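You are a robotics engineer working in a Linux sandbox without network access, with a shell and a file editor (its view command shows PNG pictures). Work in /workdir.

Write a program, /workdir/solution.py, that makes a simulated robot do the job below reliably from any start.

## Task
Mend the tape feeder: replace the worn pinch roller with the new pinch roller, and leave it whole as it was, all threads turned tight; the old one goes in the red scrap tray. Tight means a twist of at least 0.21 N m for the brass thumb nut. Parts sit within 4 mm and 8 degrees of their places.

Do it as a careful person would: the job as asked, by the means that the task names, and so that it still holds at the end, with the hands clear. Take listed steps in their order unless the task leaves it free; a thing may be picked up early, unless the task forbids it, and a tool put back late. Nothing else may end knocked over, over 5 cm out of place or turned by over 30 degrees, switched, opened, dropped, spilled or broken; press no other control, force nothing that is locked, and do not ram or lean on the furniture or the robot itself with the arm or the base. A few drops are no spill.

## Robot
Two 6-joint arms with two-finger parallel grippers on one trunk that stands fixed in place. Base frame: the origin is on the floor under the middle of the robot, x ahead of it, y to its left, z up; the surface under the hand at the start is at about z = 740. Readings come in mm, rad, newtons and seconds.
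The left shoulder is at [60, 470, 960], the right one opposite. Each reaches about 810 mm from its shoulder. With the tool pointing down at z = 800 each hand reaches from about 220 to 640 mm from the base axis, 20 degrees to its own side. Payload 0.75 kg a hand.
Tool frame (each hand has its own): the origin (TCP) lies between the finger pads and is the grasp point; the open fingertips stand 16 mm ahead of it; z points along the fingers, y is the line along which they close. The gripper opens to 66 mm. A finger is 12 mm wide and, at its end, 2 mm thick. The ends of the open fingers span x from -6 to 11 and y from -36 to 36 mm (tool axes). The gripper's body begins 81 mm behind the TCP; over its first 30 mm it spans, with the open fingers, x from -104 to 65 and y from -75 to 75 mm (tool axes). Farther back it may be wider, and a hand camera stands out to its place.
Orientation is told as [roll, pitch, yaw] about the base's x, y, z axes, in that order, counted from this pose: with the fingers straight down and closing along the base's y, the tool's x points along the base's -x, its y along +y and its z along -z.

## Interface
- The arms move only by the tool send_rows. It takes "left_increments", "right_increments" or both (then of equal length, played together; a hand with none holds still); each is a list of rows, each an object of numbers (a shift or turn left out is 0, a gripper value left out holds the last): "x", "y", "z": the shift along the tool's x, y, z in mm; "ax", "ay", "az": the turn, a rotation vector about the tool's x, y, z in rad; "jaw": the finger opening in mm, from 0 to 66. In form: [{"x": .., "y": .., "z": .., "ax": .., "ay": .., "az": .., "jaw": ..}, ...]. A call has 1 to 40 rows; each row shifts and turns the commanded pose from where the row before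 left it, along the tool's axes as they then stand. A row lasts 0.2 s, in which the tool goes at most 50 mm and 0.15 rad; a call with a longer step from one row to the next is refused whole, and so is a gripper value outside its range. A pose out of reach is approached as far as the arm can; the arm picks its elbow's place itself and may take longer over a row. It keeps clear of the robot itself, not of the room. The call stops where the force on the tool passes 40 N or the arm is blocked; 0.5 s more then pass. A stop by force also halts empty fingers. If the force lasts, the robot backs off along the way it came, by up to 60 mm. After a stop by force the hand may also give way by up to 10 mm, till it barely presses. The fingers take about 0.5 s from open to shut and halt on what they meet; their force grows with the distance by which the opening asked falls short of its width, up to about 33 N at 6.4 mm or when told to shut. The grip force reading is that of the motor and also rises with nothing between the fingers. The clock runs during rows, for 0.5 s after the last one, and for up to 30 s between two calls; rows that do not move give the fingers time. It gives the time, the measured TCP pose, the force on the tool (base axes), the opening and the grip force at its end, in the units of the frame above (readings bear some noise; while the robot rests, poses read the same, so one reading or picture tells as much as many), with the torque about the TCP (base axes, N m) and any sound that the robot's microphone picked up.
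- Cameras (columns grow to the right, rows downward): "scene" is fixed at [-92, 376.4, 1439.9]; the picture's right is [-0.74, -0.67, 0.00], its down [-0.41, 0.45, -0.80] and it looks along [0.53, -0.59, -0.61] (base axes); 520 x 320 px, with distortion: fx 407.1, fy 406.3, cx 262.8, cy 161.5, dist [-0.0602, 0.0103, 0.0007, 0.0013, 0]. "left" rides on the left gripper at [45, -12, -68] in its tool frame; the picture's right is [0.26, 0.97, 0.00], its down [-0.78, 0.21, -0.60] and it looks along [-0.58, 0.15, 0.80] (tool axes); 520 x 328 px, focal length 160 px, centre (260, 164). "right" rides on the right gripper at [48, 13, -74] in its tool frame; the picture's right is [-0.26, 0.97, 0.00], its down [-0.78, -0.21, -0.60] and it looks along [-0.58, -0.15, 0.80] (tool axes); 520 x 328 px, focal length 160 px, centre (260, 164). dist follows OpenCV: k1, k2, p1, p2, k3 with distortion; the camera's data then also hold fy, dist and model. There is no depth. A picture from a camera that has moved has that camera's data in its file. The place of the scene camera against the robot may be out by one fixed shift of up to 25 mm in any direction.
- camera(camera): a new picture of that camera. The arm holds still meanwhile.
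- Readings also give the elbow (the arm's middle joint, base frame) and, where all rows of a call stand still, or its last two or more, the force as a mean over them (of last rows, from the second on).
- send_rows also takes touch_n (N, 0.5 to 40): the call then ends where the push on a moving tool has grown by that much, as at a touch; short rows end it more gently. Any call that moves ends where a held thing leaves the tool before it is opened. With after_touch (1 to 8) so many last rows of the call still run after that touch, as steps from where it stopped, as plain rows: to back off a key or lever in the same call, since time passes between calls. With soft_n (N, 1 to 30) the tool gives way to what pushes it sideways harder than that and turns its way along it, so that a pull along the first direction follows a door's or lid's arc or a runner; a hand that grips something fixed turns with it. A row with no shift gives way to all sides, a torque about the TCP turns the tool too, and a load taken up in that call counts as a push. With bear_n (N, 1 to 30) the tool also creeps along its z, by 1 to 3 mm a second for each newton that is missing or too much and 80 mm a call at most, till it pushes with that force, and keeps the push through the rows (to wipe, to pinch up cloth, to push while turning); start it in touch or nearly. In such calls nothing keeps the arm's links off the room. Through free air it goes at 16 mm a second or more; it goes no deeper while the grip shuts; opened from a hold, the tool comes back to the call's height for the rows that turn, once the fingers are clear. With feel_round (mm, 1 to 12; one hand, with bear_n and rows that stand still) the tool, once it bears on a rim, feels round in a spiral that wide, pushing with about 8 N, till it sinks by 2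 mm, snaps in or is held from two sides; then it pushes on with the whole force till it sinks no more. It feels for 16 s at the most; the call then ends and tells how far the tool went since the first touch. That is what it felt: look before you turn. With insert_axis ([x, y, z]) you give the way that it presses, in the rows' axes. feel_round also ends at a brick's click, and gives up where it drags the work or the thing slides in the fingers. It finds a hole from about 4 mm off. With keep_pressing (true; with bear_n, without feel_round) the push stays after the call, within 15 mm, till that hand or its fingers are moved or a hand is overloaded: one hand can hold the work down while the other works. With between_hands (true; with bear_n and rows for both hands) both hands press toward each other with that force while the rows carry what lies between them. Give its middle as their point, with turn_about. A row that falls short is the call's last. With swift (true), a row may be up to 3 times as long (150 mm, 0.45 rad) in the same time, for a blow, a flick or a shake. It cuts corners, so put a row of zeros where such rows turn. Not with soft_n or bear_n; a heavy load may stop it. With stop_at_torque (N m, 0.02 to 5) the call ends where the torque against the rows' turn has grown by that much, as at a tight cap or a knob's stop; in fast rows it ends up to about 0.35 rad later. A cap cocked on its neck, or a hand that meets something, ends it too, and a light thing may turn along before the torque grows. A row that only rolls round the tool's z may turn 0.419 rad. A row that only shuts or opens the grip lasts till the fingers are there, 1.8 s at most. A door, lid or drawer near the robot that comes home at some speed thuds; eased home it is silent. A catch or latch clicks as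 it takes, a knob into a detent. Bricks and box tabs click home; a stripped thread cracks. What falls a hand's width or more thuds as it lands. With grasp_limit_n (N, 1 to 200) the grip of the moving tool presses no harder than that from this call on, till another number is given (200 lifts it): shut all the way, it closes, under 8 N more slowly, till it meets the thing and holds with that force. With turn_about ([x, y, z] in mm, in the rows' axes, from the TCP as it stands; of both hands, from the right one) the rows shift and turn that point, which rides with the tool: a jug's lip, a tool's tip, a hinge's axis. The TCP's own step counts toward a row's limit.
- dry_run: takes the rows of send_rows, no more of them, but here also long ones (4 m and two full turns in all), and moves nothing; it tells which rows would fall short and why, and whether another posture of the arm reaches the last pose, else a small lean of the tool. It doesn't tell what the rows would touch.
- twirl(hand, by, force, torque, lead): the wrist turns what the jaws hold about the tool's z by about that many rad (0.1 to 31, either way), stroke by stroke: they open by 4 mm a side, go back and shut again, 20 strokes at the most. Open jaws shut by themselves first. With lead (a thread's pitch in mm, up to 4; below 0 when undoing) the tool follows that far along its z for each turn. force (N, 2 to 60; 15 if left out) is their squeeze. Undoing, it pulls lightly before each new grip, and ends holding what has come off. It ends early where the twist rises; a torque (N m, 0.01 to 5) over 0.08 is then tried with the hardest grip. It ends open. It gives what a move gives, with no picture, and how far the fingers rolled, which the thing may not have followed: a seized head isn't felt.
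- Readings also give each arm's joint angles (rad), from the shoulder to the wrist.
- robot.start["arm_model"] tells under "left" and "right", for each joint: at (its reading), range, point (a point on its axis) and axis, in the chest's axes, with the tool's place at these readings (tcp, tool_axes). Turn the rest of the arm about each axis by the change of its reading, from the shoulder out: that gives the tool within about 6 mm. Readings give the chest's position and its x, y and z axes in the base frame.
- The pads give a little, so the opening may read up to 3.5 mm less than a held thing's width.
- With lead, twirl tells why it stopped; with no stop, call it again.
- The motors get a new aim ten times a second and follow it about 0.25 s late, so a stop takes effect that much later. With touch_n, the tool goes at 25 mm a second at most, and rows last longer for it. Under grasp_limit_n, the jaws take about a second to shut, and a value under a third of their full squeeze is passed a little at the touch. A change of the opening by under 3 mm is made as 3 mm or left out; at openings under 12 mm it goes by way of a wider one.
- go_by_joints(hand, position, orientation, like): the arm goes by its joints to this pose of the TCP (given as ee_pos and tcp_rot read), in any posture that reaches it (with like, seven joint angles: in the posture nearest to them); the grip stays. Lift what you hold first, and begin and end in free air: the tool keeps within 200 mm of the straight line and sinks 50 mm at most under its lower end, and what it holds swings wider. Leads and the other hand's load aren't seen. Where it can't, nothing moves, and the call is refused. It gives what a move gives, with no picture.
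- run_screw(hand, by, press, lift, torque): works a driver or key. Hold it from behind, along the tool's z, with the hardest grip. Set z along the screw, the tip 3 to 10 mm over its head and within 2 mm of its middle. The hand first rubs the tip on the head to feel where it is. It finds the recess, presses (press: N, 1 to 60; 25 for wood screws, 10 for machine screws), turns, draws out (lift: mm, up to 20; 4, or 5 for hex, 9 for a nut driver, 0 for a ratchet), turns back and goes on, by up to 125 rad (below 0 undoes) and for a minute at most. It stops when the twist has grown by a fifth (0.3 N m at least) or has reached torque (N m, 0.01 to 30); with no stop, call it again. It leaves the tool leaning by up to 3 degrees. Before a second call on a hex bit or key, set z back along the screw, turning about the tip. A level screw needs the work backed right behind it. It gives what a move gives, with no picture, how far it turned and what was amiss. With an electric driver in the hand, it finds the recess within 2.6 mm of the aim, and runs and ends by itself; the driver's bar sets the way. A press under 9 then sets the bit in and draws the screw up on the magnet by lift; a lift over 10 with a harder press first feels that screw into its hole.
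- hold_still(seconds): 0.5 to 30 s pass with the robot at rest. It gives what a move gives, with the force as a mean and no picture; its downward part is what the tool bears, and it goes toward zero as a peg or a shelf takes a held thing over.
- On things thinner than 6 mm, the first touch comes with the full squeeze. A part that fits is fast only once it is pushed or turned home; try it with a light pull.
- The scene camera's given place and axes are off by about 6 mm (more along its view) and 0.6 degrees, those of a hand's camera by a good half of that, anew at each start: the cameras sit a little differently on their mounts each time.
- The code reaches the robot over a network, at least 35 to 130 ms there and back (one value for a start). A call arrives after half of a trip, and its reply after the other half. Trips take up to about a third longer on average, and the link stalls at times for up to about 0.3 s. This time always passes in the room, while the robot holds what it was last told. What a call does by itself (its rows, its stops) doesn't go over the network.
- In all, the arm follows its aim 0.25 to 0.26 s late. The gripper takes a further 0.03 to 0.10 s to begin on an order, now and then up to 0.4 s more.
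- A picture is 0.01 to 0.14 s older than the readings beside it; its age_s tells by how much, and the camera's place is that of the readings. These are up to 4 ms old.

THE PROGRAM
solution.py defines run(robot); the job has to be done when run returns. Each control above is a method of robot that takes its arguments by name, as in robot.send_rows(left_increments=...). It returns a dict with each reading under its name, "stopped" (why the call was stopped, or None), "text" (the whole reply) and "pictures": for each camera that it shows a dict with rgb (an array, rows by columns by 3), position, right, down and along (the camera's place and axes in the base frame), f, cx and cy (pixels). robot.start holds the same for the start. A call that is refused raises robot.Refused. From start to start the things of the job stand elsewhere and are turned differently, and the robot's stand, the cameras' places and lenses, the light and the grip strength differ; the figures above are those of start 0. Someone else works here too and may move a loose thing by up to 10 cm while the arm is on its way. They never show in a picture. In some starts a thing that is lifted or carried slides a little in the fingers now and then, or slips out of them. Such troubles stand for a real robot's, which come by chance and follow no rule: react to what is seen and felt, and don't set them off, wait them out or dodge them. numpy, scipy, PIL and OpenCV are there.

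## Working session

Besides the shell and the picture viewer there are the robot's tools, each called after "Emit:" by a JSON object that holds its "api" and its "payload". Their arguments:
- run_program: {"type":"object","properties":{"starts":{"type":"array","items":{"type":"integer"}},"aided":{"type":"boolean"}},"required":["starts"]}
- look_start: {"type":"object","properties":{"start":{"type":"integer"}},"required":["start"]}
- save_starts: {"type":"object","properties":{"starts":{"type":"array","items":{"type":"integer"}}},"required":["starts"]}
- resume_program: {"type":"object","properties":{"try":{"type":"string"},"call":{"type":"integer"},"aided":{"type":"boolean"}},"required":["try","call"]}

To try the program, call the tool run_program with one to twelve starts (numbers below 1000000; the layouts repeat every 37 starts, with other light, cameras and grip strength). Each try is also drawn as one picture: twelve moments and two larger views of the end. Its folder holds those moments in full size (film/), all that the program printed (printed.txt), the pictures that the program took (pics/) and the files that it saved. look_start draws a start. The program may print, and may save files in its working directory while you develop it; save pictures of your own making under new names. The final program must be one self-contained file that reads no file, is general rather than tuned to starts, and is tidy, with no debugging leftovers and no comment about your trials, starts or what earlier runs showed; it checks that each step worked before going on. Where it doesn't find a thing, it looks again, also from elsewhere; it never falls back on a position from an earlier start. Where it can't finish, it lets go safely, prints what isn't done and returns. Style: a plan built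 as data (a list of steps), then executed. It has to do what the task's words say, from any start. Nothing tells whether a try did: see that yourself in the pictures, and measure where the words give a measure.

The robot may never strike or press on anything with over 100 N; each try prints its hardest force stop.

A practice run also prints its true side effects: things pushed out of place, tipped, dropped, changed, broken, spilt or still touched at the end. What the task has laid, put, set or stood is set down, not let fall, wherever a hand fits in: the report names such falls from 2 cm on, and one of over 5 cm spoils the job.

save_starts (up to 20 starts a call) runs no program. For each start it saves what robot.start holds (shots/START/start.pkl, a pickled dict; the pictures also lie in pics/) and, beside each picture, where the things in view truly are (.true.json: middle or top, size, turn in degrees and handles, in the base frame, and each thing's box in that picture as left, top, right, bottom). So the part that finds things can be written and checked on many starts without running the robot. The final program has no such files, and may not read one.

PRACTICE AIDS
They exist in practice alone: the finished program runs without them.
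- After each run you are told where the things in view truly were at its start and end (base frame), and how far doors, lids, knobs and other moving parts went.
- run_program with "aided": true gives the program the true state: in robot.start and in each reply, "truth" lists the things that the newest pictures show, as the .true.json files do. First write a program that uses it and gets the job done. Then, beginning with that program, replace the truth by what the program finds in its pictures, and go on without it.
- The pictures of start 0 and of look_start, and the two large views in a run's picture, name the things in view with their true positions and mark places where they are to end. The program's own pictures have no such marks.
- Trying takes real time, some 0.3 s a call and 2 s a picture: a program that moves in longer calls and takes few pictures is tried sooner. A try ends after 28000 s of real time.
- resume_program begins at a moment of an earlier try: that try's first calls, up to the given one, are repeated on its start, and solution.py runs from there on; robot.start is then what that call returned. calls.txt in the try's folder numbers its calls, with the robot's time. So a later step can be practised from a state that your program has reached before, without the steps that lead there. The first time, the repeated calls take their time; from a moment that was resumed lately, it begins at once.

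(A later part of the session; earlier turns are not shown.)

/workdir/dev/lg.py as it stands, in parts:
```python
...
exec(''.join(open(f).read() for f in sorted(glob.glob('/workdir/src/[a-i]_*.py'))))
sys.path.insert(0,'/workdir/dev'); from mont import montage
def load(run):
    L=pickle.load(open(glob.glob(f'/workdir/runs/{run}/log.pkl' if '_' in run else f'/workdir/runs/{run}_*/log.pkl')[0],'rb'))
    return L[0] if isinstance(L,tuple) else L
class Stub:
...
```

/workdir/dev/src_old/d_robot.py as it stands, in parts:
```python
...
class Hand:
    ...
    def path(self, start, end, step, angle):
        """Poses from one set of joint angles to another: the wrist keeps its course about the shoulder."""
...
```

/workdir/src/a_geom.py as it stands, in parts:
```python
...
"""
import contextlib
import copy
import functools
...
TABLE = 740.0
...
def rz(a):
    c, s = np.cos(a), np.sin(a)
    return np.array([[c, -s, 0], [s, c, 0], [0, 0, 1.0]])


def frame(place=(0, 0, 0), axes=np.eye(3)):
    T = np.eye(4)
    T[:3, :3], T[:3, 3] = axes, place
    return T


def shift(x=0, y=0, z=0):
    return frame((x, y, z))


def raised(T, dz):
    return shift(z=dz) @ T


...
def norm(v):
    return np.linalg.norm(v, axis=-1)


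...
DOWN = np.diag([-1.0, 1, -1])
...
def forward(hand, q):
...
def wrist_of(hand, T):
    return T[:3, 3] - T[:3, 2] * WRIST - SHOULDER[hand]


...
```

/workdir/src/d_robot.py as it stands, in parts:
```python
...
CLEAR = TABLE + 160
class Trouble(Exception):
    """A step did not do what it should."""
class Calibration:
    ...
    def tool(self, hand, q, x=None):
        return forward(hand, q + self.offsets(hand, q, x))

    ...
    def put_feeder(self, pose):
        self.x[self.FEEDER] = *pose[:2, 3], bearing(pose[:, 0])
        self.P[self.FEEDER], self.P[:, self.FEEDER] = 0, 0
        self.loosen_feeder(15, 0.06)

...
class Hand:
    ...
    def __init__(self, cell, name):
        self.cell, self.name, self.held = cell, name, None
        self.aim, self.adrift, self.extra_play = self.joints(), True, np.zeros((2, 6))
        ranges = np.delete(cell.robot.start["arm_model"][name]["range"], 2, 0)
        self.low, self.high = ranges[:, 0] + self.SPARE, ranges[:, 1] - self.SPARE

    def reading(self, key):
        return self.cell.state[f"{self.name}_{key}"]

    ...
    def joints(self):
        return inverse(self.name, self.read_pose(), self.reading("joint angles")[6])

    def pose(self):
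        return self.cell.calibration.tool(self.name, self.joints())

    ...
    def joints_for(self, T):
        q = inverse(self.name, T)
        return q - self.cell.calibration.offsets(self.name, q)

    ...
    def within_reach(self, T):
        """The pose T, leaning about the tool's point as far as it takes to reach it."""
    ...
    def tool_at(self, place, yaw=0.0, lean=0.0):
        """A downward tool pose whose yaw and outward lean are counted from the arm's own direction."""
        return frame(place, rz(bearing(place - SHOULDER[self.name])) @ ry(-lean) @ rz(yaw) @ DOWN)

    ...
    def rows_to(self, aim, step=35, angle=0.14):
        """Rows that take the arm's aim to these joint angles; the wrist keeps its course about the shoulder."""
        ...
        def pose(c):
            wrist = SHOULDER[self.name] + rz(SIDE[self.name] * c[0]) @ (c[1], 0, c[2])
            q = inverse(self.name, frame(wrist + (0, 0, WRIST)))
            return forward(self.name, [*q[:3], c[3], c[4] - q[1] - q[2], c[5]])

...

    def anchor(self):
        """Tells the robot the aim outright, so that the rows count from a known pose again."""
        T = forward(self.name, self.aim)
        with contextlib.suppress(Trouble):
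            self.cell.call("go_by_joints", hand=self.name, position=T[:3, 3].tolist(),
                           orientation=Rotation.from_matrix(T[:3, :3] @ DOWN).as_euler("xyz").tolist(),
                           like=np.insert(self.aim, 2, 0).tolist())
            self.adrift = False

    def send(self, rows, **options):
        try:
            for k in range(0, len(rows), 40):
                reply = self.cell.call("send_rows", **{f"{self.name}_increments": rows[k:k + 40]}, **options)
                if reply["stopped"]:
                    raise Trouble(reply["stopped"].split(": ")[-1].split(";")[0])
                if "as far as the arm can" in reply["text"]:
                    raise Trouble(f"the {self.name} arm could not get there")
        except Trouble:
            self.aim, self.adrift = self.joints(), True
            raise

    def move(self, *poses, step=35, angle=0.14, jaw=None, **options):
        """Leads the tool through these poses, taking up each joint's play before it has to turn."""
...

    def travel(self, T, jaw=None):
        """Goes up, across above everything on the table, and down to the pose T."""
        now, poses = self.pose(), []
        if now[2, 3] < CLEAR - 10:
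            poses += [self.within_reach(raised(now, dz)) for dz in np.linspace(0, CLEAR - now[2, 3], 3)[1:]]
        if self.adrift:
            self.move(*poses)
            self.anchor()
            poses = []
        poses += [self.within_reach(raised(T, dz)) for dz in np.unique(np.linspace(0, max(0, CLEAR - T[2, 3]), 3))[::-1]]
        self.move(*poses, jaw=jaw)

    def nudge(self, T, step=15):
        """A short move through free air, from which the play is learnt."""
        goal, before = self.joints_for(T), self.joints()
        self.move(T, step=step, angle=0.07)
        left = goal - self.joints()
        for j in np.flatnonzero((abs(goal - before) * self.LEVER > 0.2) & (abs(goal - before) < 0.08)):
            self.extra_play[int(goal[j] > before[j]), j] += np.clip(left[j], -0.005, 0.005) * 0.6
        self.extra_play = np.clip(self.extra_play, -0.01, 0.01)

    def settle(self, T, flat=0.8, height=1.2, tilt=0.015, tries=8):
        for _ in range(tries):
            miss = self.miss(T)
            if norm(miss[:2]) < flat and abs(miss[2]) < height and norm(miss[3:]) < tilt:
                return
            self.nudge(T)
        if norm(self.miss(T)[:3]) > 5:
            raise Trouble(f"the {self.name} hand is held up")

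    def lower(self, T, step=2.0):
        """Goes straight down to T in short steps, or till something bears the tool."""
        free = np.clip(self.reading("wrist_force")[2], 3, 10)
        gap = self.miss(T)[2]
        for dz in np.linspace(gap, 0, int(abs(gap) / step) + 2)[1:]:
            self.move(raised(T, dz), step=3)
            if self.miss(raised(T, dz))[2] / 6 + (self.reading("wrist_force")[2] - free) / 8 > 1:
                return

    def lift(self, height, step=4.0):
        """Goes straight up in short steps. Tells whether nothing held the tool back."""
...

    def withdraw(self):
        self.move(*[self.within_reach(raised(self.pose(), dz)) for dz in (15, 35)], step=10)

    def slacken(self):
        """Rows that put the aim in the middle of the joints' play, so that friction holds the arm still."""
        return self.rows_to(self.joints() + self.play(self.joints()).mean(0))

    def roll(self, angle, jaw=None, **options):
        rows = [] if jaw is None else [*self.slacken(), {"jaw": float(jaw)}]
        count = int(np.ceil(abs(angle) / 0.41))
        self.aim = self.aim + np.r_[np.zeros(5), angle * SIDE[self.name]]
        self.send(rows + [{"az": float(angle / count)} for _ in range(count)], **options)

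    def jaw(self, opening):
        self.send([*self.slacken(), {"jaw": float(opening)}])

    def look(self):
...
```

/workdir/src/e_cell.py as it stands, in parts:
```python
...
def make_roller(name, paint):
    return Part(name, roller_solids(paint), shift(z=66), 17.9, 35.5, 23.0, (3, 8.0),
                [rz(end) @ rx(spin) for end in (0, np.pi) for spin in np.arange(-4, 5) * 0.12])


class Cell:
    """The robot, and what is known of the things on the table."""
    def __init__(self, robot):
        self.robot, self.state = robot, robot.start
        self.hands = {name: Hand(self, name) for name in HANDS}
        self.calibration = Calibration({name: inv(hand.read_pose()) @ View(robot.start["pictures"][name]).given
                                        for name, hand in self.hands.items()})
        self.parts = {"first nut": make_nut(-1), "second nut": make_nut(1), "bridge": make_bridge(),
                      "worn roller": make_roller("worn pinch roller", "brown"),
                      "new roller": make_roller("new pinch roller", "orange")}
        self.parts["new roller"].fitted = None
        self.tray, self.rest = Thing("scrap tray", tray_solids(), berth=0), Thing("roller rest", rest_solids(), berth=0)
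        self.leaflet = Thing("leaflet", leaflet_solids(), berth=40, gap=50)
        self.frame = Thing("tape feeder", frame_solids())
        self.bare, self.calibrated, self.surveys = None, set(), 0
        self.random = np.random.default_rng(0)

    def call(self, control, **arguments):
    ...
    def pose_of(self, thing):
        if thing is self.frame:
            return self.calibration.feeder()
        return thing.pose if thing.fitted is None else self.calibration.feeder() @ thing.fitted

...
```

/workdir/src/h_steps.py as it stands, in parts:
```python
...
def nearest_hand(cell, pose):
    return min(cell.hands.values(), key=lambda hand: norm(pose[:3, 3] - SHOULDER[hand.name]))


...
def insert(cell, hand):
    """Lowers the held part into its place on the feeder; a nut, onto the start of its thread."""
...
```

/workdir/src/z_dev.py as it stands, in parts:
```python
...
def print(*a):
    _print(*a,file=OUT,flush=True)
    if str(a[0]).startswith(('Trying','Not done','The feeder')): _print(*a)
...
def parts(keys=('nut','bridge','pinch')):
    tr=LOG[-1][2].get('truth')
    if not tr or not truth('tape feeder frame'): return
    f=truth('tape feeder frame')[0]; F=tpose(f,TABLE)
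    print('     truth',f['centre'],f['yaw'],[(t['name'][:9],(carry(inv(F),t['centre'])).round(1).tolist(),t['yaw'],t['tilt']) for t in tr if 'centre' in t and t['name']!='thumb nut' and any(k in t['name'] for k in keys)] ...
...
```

```bash
cd /workdir; cat dev/t3.py; python3 dev/t3.py 2>&1 | tail -70 | cut -c1-200
```

```text
from lg import *
import re
rows=[]
for run in sorted(glob.glob('/workdir/runs/016_*')):
    L=load(run.split('/')[-1]); ts={round(e[2].get('t',-1),1):i for i,e in enumerate(L) if 'left_ee_pos' in e[2]}
    for l in open(run+'/out.txt'):
        m=re.match(r'\s+lift (\w+) (.) t (\S+)',l)
        if m:
            hand={'l':'left','r':'right'}[m.group(2)]; i=ts[round(float(m.group(3)),1)]; F=[]
            while L[i][0]=='send_rows' and not any('jaw' in r for r in L[i][1].get(hand+'_increments',[])) and len(F)<12:
                F.append(L[i][2][hand+'_wrist_force'][2]); i-=1
            rows.append((min(F),run[-7:],m.group(3),m.group(1),F[::-1]))
for r in sorted(rows)[:14]: print(r)
print(len(rows))
trace('016_start8',274,284,'right')
(-22.3, '_start8', '471.2', 'False', [0.7, -0.3, -2.0, -11.8, -18.9, -22.3])
(-21.3, '_start8', '572.3', 'True', [0.0, -8.7, -13.4, -16.2, -17.7, -21.3])
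(-19.3, '_start8', '643.7', 'True', [-8.4, -3.4, -17.8, -17.8, -14.3, -14.0, -15.9, -19.3])
(-11.4, '_start7', '419.5', 'True', [-4.4, -5.9, -11.1, -11.4, -6.3, -5.4, -6.8, -6.8])
(-10.9, '_start9', '894.8', 'True', [-5.9, -4.0, -10.9, -3.9, -4.6, -5.0, -4.4, -6.1])
(-10.6, '_start7', '490.3', 'True', [-4.4, -5.4, -10.6, -9.0, -6.7, -7.0, -5.2, -6.9])
(-9.6, '_start9', '370.8', 'True', [-7.3, -9.5, -9.6, -8.2, -5.8, -6.3, -7.4, -7.8])
(-8.7, '_start5', '349.4', 'True', [-6.4, -7.1, -8.7, -8.5, -6.9, -7.9, -7.1, -7.2])
(-8.6, '_start4', '588.3', 'True', [-8.6, -4.0, -7.9, -4.0, -7.8, -4.0, -6.9, -4.1])
(-8.5, '_start6', '391.4', 'True', [-5.5, -7.4, -8.2, -6.3, -8.5, -7.2, -6.6, -6.8])
(-8.4, '_start0', '323.8', 'True', [-4.4, -6.2, -5.0, -7.7, -8.3, -8.4, -6.6, -6.5])
(-8.3, '_start0', '478.9', 'True', [-6.6, -6.5, -6.3, -7.8, -8.3, -6.8, -4.5, -7.4])
(-8.3, '_start7', '383.3', 'True', [-5.5, -5.2, -5.7, -7.9, -8.0, -8.3, -7.0, -4.8])
(-8.2, 'start11', '353.5', 'True', [-4.9, -6.1, -8.2, -7.2, -8.2, -7.1, -7.3, -5.4])
118
274 send 1 t 461.2 inF [ 67.8  -1.6 124. ] aim [ 64.1   2.5 158.9] q [ 0.96  1.03  0.59 -0.38  1.3   1.12] lag [  5 -50 -11  -3   7   6] F [11.5, 15.3, -0.3] 40.3 
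275 send 2 t 462.4 inF [ 68.4  -1.9 123.9] aim [ 65.8   2.  145.7] q [ 0.96  1.03  0.59 -0.38  1.3   1.12] lag [  4 -28 -11  -5   2   3] F [-6.6, -9.0, 0.6] 26.8 
276 send 16 t 466.2 inF [ 71.6  -1.5 123.9] aim [ 72.7   1.3 132.7] q [ 0.77  1.02  0.61  0.24  1.28 -0.96] lag [ -3  10 -46   2  30  -7] F [-12.3, -9.4, 0.7] 26.8 
277 send 3 t 467.3 inF [ 71.9  -2.2 124.3] aim [ 72.7   4.8 165.7] q [ 0.77  1.03  0.59  0.24  1.31 -0.96] lag [ -3 -64  -2   5  -8  10] F [12.7, 12.4, -0.3] 26.8 
278 send 1 t 468.1 inF [ 71.8  -2.4 124.2] aim [ 72.7   3.1 165.7] q [ 0.77  1.02  0.61  0.24  1.29 -0.96] lag [ -3 -55 -23   3  16   9] F [14.3, 15.3, -2.0] 26.8 
279 send 3 t 469.3 inF [ 71.8  -2.8 124.3] aim [ 74.1   4.4 172.5] q [ 0.77  1.02  0.61  0.23  1.3  -0.95] lag [ -6 -56 -40   3  24   8] F [5.3, 7.3, -11.8] 26.8 
280 send 2 t 470.2 inF [ 72.5  -6.2 124.9] aim [ 71.4   3.8 176.5] q [ 0.77  1.02  0.6   0.23  1.32 -0.95] lag [ -4 -56 -48  15  15   7] F [-14.7, -11.0, -18.9] 27.0 
281 send 1 t 471.2 inF [ 71.8  -7.2 126.4] aim [ 71.4   3.6 180.1] q [ 0.77  1.02  0.6   0.23  1.33 -0.95] lag [ -5 -57 -52  14  15   7] F [-16.3, -12.0, -22.3] 27.0 
282 send 4 t 472.6 inF [ 73.5  -7.5 124.6] aim [ 71.5   3.2 159.8] q [ 0.76  1.01  0.62  0.24  1.31 -0.96] lag [  0 -43 -20   9 -18  -8] F [5.9, 4.4, 4.4] 27.0 
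283 send 3 t 473.8 inF [ 74.   -5.1 124.3] aim [ 67.3   1.2 133.1] q [ 0.76  1.02  0.62  0.24  1.3  -0.96] lag [  8  -1 -20   8 -15  -1] F [-19.4, -22.6, 5.9] 27.0 
```

```bash
cd /workdir/runs; for d in 016_start*; do grep -n -B3 -A6 "^Trying.*\(left the tool\|not in the fingers\)" $d/out.txt | grep "Trying\|truth\|lift\|travel" | cut -c1-330 | sed "s/^/$d /" | awk 'NR<=40'; done | grep -v "travel l\|travel r" | head -60; cat 016_start4/printed.txt; tail -5 016_start4/calls.txt | cut -c1-300
```

```text
016_start11 359:Trying to lay the new roller in the feeder: the held thing left the tool.
016_start11 365-     truth [353.0, -165.0, 794.0] -92.0 [('new pinch', [-366.3, -27.8, 18.0], -30.0, 58), ('pressure ', [330.6, -10.5, 11.0], 120.0, 0), ('brass thu', [180.8, -49.7, 6.0], -170.0, 0), ('brass thu', [-8.3, 152.8, 6.0], -132.0, 0), ('worn pinc', [198.9, 121.0, 22.0], -90.0, 0)]
016_start11 452:Trying to lay the new roller in the feeder: the held thing left the tool.
016_start11 458-     truth [353.0, -165.0, 794.0] -92.0 [('new pinch', [-194.4, -19.8, 18.0], 1.0, 72), ('pressure ', [330.6, -10.5, 11.0], 120.0, 0), ('brass thu', [180.8, -49.7, 6.0], -170.0, 0), ('brass thu', [-8.3, 152.8, 6.0], -132.0, 0), ('worn pinc', [198.9, 121.0, 22.0], -90.0, 0)]
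016_start4 457:Trying to put the worn roller in the scrap tray: the held thing left the tool.
016_start4 463-     truth [451.0, 90.0, 794.0] -83.0 [('new pinch', [176.1, 121.4, 18.0], 172.0, 0), ('pressure ', [-164.3, 163.2, 11.0], -29.0, 0), ('brass thu', [-182.5, 31.5, 6.0], -101.0, 0), ('brass thu', [-178.6, -75.8, 6.0], 58.0, 0), ('worn pinc', [107.7, -132.1, 18.0], -88.0, 30)]
016_start6 287:Trying to take off the pressure bridge: the held thing left the tool.
016_start6 293-     truth [356.0, 189.0, 794.0] -62.0 [('new pinch', [80.7, 130.4, 18.0], 110.0, 0), ('pressure ', [-0.0, -0.0, 86.0], -61.0, 0), ('brass thu', [-177.0, 59.0, 6.0], -42.0, 0), ('brass thu', [-267.2, 85.4, 6.0], -48.0, 0), ('worn pinc', [-0.0, -0.0, 66.0], -62.0, 0)]
016_start7 373:Trying to put the worn roller in the scrap tray: the held thing left the tool.
016_start7 379-     truth [419.0, -93.0, 794.0] -69.0 [('new pinch', [-259.4, -59.0, 18.0], -152.0, 0), ('pressure ', [343.8, -226.2, 11.0], 120.0, 0), ('brass thu', [85.5, -148.5, 6.0], -116.0, 0), ('brass thu', [177.5, -198.8, 6.0], -110.0, 0), ('worn pinc', [2.2, 0.2, 66.0], -69.0, 11)]
016_start8 452:Trying to take off the second thumb nut: the held thing left the tool.
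016_start8 458-     truth [403.0, -55.0, 794.0] -104.0 [('new pinch', [-365.9, -169.5, 18.0], -128.0, 0), ('pressure ', [1.0, 0.2, 86.0], -104.0, 0), ('brass thu', [-265.1, 25.6, 6.0], -55.0, 0), ('brass thu', [70.3, -1.0, 109.0], 180.0, 0), ('worn pinc', [2.2, -0.5, 66.0], -104.0, 0)]
016_start8 518-Trying to take off the pressure bridge: the force on the tool passed its limit at 40 N (the readings are from after the stop).
016_start8 521:Trying to take off the pressure bridge: the held thing left the tool.
016_start8 527-     truth [380.0, -109.0, 794.0] -114.0 [('new pinch', [-389.5, -231.4, 18.0], -128.0, 0), ('pressure ', [2.3, -17.6, 102.0], -99.0, 11), ('brass thu', [-324.2, -21.7, 6.0], -55.0, 0), ('brass thu', [70.3, -0.5, 109.0], 178.0, 0), ('worn pinc', [0.0, -0.0, 66.0], -114.0, 0)]
Trying to put the worn roller in the scrap tray: the held thing left the tool.
Trying to put the pressure bridge back: the pressure bridge is nowhere to be seen.
Trying to put the pressure bridge back: the pressure bridge is nowhere to be seen.
Trying to put the pressure bridge back: the pressure bridge is nowhere to be seen.
Trying to put the pressure bridge back: the pressure bridge is nowhere to be seen.
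The feeder is mended.
1042 1555.8 s send_rows
1043 1557.1 s send_rows
1044 1558.7 s send_rows
1045 1558.8 s camera
1046 1563.0 s send_rows
```

```bash
cd /workdir; python3 - <<'E'
import sys; sys.path.insert(0,'/workdir/dev')
from lg import *
for run in sorted(glob.glob('/workdir/runs/016_*')):
    L=load(run.split('/')[-1])
    for i,e in enumerate(L):
        if e[2].get('stopped') and 'left the tool' in e[2]['stopped']:
            hand=[k for k in e[1] if 'increments' in k][0].split('_')[0]
            print(run[-8:],i,hand,e[3]['held'],len(e[1][hand+'_increments']),e[2]['stopped'][:60],[l for l in e[2]['text'].split('\n') if 'sound' in l.lower() or 'thud' in l.lower()])
            # when was the jaw shut
            j=i
            while not any(r.get('jaw')==0 for r in L[j][1].get(hand+'_increments',[])): j-=1
            print('   shut at',j,'t',L[j][2]['t'],L[j][2][hand+'_ee_pos'],'-> t',e[2]['t'],e[2][hand+'_ee_pos'])
            prev=[x for x in L[:i] if x[2].get('truth')][-1][2]['truth']; nxt=[x for x in L[i:] if x[2].get('truth')][3][2]['truth']
            for a in prev:
                if 'centre' in a and a['name']!='thumb nut':
                    b=min([b for b in nxt if b['name']==a['name'] and 'centre' in b] or [a],key=lambda b:norm(np.subtract(a['centre'],b['centre'])))
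                    if norm(np.subtract(a['centre'],b['centre']))>3: print('   ',a['name'],a['centre'],a['yaw'],a['tilt'],'->',b['centre'],b['yaw'],b['tilt'])
E
```

```text
_start11 214 left {'left': ['new roller'], 'right': []} 14 stopped in row 5 (left hand): the held thing left the tool;  []
   shut at 210 t 381.4 [338.4, 188.0, 765.5] -> t 385.9 [337.1, 190.0, 897.0]
    new pinch roller [333.0, 187.0, 764.0] -26.0 1 -> [338.0, 202.0, 758.0] -30.0 58
_start11 276 right {'left': [], 'right': ['new roller']} 20 stopped in row 4 (right hand): the held thing left the tool; []
   shut at 272 t 465.7 [342.3, 34.5, 764.1] -> t 470.1 [342.1, 31.1, 884.0]
6_start4 354 right {'left': [], 'right': ['worn roller']} 17 stopped in row 6 (right hand): the held thing left the tool; []
   shut at 350 t 620.5 [341.5, -26.0, 761.6] -> t 624.9 [340.9, -29.4, 892.9]
    worn pinch roller [341.0, -30.0, 760.0] -90.0 1 -> [333.0, -33.0, 758.0] -88.0 30
6_start6 185 left {'left': ['bridge'], 'right': []} 14 stopped in row 4 (left hand): the held thing left the tool;  []
   shut at 175 t 317.6 [346.3, 210.3, 840.2] -> t 326.7 [345.5, 199.4, 901.8]
    pressure bridge [356.0, 190.0, 854.0] -62.0 1 -> [356.0, 189.0, 826.0] -61.0 0
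6_start7 247 right {'left': [], 'right': ['worn roller']} 15 stopped in row 4 (right hand): the held thing left the tool; []
   shut at 237 t 412.1 [417.1, -88.6, 813.1] -> t 421.2 [416.5, -100.7, 902.4]
    worn pinch roller [416.0, -95.0, 831.0] -69.0 1 -> [420.0, -95.0, 806.0] -69.0 11
6_start8 354 right {'left': [], 'right': ['second nut']} 11 stopped in row 10 (right hand): the held thing left the tool []
   shut at 343 t 564.0 [478.3, 1.2, 859.8] -> t 585.5 [338.7, -178.7, 862.8]
    tape feeder frame [437.0, 34.0, 794.0] -59.0 0 -> [403.0, -55.0, 794.0] -104.0 0
    drive roller [437.0, 35.0, 772.0] -58.0 0 -> [402.0, -57.0, 772.0] -104.0 0
    pressure bridge [438.0, 34.0, 826.0] -59.0 0 -> [403.0, -56.0, 826.0] -104.0 0
    brass thumb nut [473.0, -25.0, 849.0] -119.0 0 -> [385.0, -123.0, 849.0] 180.0 0
    worn pinch roller [437.0, 35.0, 806.0] -58.0 0 -> [402.0, -57.0, 806.0] -104.0 0
    red scrap tray [465.0, -170.0, 760.0] -90.0 0 -> [451.0, -241.0, 760.0] -80.0 0
6_start8 408 right {'left': [], 'right': ['bridge']} 3 stopped in row 3 (right hand): the held thing left the tool; []
   shut at 394 t 636.6 [398.3, -66.5, 837.1] -> t 650.9 [370.9, -108.4, 910.5]
    tape feeder frame [379.0, -113.0, 794.0] -114.0 0 -> [380.0, -109.0, 794.0] -114.0 0
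    drive roller [378.0, -115.0, 772.0] -114.0 0 -> [380.0, -110.0, 772.0] -114.0 0
    pressure bridge [366.0, -108.0, 843.0] -103.0 13 -> [363.0, -104.0, 842.0] -99.0 11
    brass thumb nut [351.0, -177.0, 849.0] 175.0 0 -> [351.0, -173.0, 849.0] 178.0 0
    worn pinch roller [379.0, -113.0, 806.0] -114.0 1 -> [380.0, -109.0, 806.0] -114.0 0
```

```bash
cd /workdir; cat dev/layouts.py | head -30; python3 - <<'E'
import sys,json; sys.path.insert(0,'/workdir/dev')
from lg import *
L=load('016_start0'); c=Cell(Stub(L))
out=[]
for s in range(37):
    tr=json.load(open(glob.glob(f'/workdir/shots/{s}/pics/*scene.true.json')[0]))
    tr=tr if isinstance(tr,list) else tr.get('things',tr)
    f=[t for t in tr if t['name']=='tape feeder frame'][0]
    c.calibration.put_feeder(frame([*f['centre'][:2],TABLE],rz(np.radians(f['yaw']))))
    row=[]
    for k in ('first nut','second nut'):
        nut=c.parts[k]; h=nearest_hand(c,c.pose_of(nut)); m=c.pose_of(nut)[:3,3]
        row.append([round(norm(wrist_of(h.name,raised(h.tool_at(m,0,l)@shift(z=-13.3),6)))) for l in (0,.06)])
    out.append((max(r[0] for r in row),s,row))
for o in sorted(out)[::-1][:20]: print(o)
E
```

```text
import json,numpy as np
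def layout(s):
    T={}
    for c in ['scene','left','right']:
        for t in json.load(open(f'/workdir/shots/{s%37}/pics/000_{c}.true.json'))['things']:
            if 'centre' in t: T[t['name']]=t
    return T
if __name__=='__main__':
  for s in range(37):
    T=layout(s)
    f=T['tape feeder frame'];c=np.array(f['centre'][:2]);a=np.radians(f['yaw']);u=np.array([np.cos(a),np.sin(a)])
    D=lambda p:'%3d/%3d'%(np.hypot(p[0]-60,p[1]-470),np.hypot(p[0]-60,p[1]+470))
    m=lambda p:min(np.hypot(p[0]-60,p[1]-470),np.hypot(p[0]-60,p[1]+470))
    print(s,'nutA',D(c-70*u),'mid',D(c),'nutB',D(c+70*u),'new',D(T['new pinch roller']['centre']),'tray',D(T['red scrap tray']['centre']) if 'red scrap tray' in T else '-', ' worst nut %d mid %d new %d'%(max(m(c-70*u),m(c+70*u)),m(c),m(T['new pinch roller']['centre'])))
(641, 8, [[507, 495], [641, 628]])
(638, 10, [[638, 625], [501, 488]])
(611, 13, [[515, 502], [611, 598]])
(607, 4, [[502, 489], [607, 595]])
(604, 20, [[604, 591], [478, 466]])
(601, 30, [[601, 588], [542, 529]])
(600, 25, [[478, 465], [600, 587]])
(599, 0, [[599, 587], [512, 499]])
(597, 27, [[503, 491], [597, 584]])
(584, 7, [[584, 572], [509, 497]])
(581, 28, [[581, 568], [458, 446]])
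(581, 14, [[581, 568], [453, 441]])
(577, 36, [[521, 508], [577, 565]])
(574, 3, [[574, 561], [500, 488]])
(564, 33, [[564, 552], [554, 541]])
(561, 32, [[479, 467], [561, 549]])
(561, 21, [[442, 429], [561, 549]])
(558, 9, [[558, 546], [533, 520]])
(557, 29, [[425, 412], [557, 545]])
(553, 24, [[553, 541], [517, 504]])
```

```bash
cd /workdir/src; cp -r /workdir/src /workdir/src_016; python3 - <<'E'
import re
def sub(f,a,b,n=1):
    s=open(f).read(); assert s.count(a)>=1,(f,a); assert n!=1 or s.count(a)==1,(f,a,s.count(a)); open(f,'w').write(s.replace(a,b))
def between(f,a,b,new):
    s=open(f).read(); i=s.index(a); j=s.index(b,i) if b else len(s); open(f,'w').write(s[:i]+new+s[j:])
f='d_robot.py'
sub(f,"self.aim, self.adrift, self.extra_play = self.joints(), True, np.zeros((2, 6))","self.aim, self.extra_play = self.joints(), np.zeros((2, 6))")
between(f,"    def anchor(self):","    def send(",'''    def anchor(self, aim):
        """Tells the robot an aim close by outright, since rows count from the last aim and so drift."""
        T = forward(self.name, aim)
        try:
            self.cell.call("go_by_joints", hand=self.name, position=T[:3, 3].tolist(), like=np.insert(aim, 2, 0).tolist(),
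                           orientation=Rotation.from_matrix(T[:3, :3] @ DOWN).as_euler("xyz").tolist())
            self.aim = aim
        except Trouble:
            self.send(self.rows_to(aim))

''')
sub(f,"self.aim, self.adrift = self.joints(), True","self.aim = self.joints()")
between(f,"    def travel(","    def withdraw(",'''    def travel(self, T, jaw=None):
        """Goes up, across above everything on the table, and down to the pose T."""
        now = self.pose()
        if now[2, 3] < CLEAR - 10:
            self.move(*[self.within_reach(raised(now, dz)) for dz in np.linspace(0, CLEAR - now[2, 3], 3)[1:]])
        self.anchor(self.aim)
        heights = np.unique(np.linspace(0, max(0, CLEAR - T[2, 3]), 3))[::-1]
        self.move(*[self.within_reach(raised(T, dz)) for dz in heights], jaw=jaw)

    def nudge(self, T):
        """A short move through free air, from which the play is learnt."""
        goal, before = self.joints_for(T), self.joints()
        moving, play = abs(goal - before) * self.LEVER > 0.2, self.play(goal)
        self.anchor(goal + np.where(moving, np.choose(goal > before, play), play.mean(0)))
        left = goal - self.joints()
        for j in np.flatnonzero(moving):
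            self.extra_play[int(goal[j] > before[j]), j] += np.clip(left[j], -0.005, 0.005) * 0.4
        self.extra_play = np.clip(self.extra_play, -0.01, 0.01)

    def settle(self, T, flat=0.8, height=1.2, tilt=0.015):
        """Brings the tool to the pose T near by. The demands ease with each try."""
        miss = self.miss(T)
        if norm(miss[:3]) > 8 or norm(miss[3:]) > 0.08:
            self.move(raised(T, 1.5), step=15, angle=0.07)
        for ease in np.linspace(0.6, 3, 16).clip(1):
            miss = self.miss(T) / ease
            if norm(miss[:2]) < flat and -height * min(1, 2 / ease) < miss[2] < height and norm(miss[3:]) < tilt:
                return
            self.nudge(T)
        raise Trouble(f"the {self.name} hand is held up")

    def lower(self, T, step=2.0):
        """Goes straight down to T in short steps, or till something bears the tool."""
        free, gap = np.clip(self.reading("wrist_force")[2], 3, 10), np.inf
        while gap > 0 and self.miss(T)[2] > 0:
            gap = max(0, min(gap, self.miss(T)[2]) - step)
            self.move(raised(T, gap), step=3)
            if self.miss(raised(T, gap))[2] / 6 + (self.reading("wrist_force")[2] - free) / 8 > 1:
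                return

    def lift(self, height, step=4.0):
        """Goes straight up in short steps. Tells whether nothing held the tool back."""
        top, gap = raised(self.pose(), height), np.inf
        while gap > 0 and self.miss(top)[2] < 0:
            gap = max(0, min(gap, -self.miss(top)[2]) - step)
            self.move(raised(top, -gap), step=4)
            if -self.miss(raised(top, -gap))[2] / 18 - (self.reading("wrist_force")[2] + 6) / 10 > 1:
                return False
        return True

''')
sub(f,'''    def roll(self, angle, jaw=None, **options):
        rows = [] if jaw is None else [*self.slacken(), {"jaw": float(jaw)}]
        count''','''    def roll(self, angle, **options):
        count''')
sub(f,'self.send(rows + [{"az": float(angle / count)} for _ in range(count)], **options)','self.send([{"az": float(angle / count)}] * count, **options)')
between(f,"    def slacken(","    def roll(","")
sub(f,'''    def jaw(self, opening):
        self.send([*self.slacken(), {"jaw": float(opening)}])''','''    def jaw(self, opening):
        """Moves the fingers, with the aim in the middle of the joints' play so that friction holds the arm still."""
        self.send([*self.rows_to(self.joints() + self.play(self.joints()).mean(0)), {"jaw": float(opening)}])''')
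sub('a_geom.py',"import contextlib\n","")

f='e_cell.py'
sub(f,"35.5, 23.0, (3, 8.0)","35.5, 31.0, (3, 8.0)")
E
grep -n "contextlib" *.py
```

```text
(no output)
```

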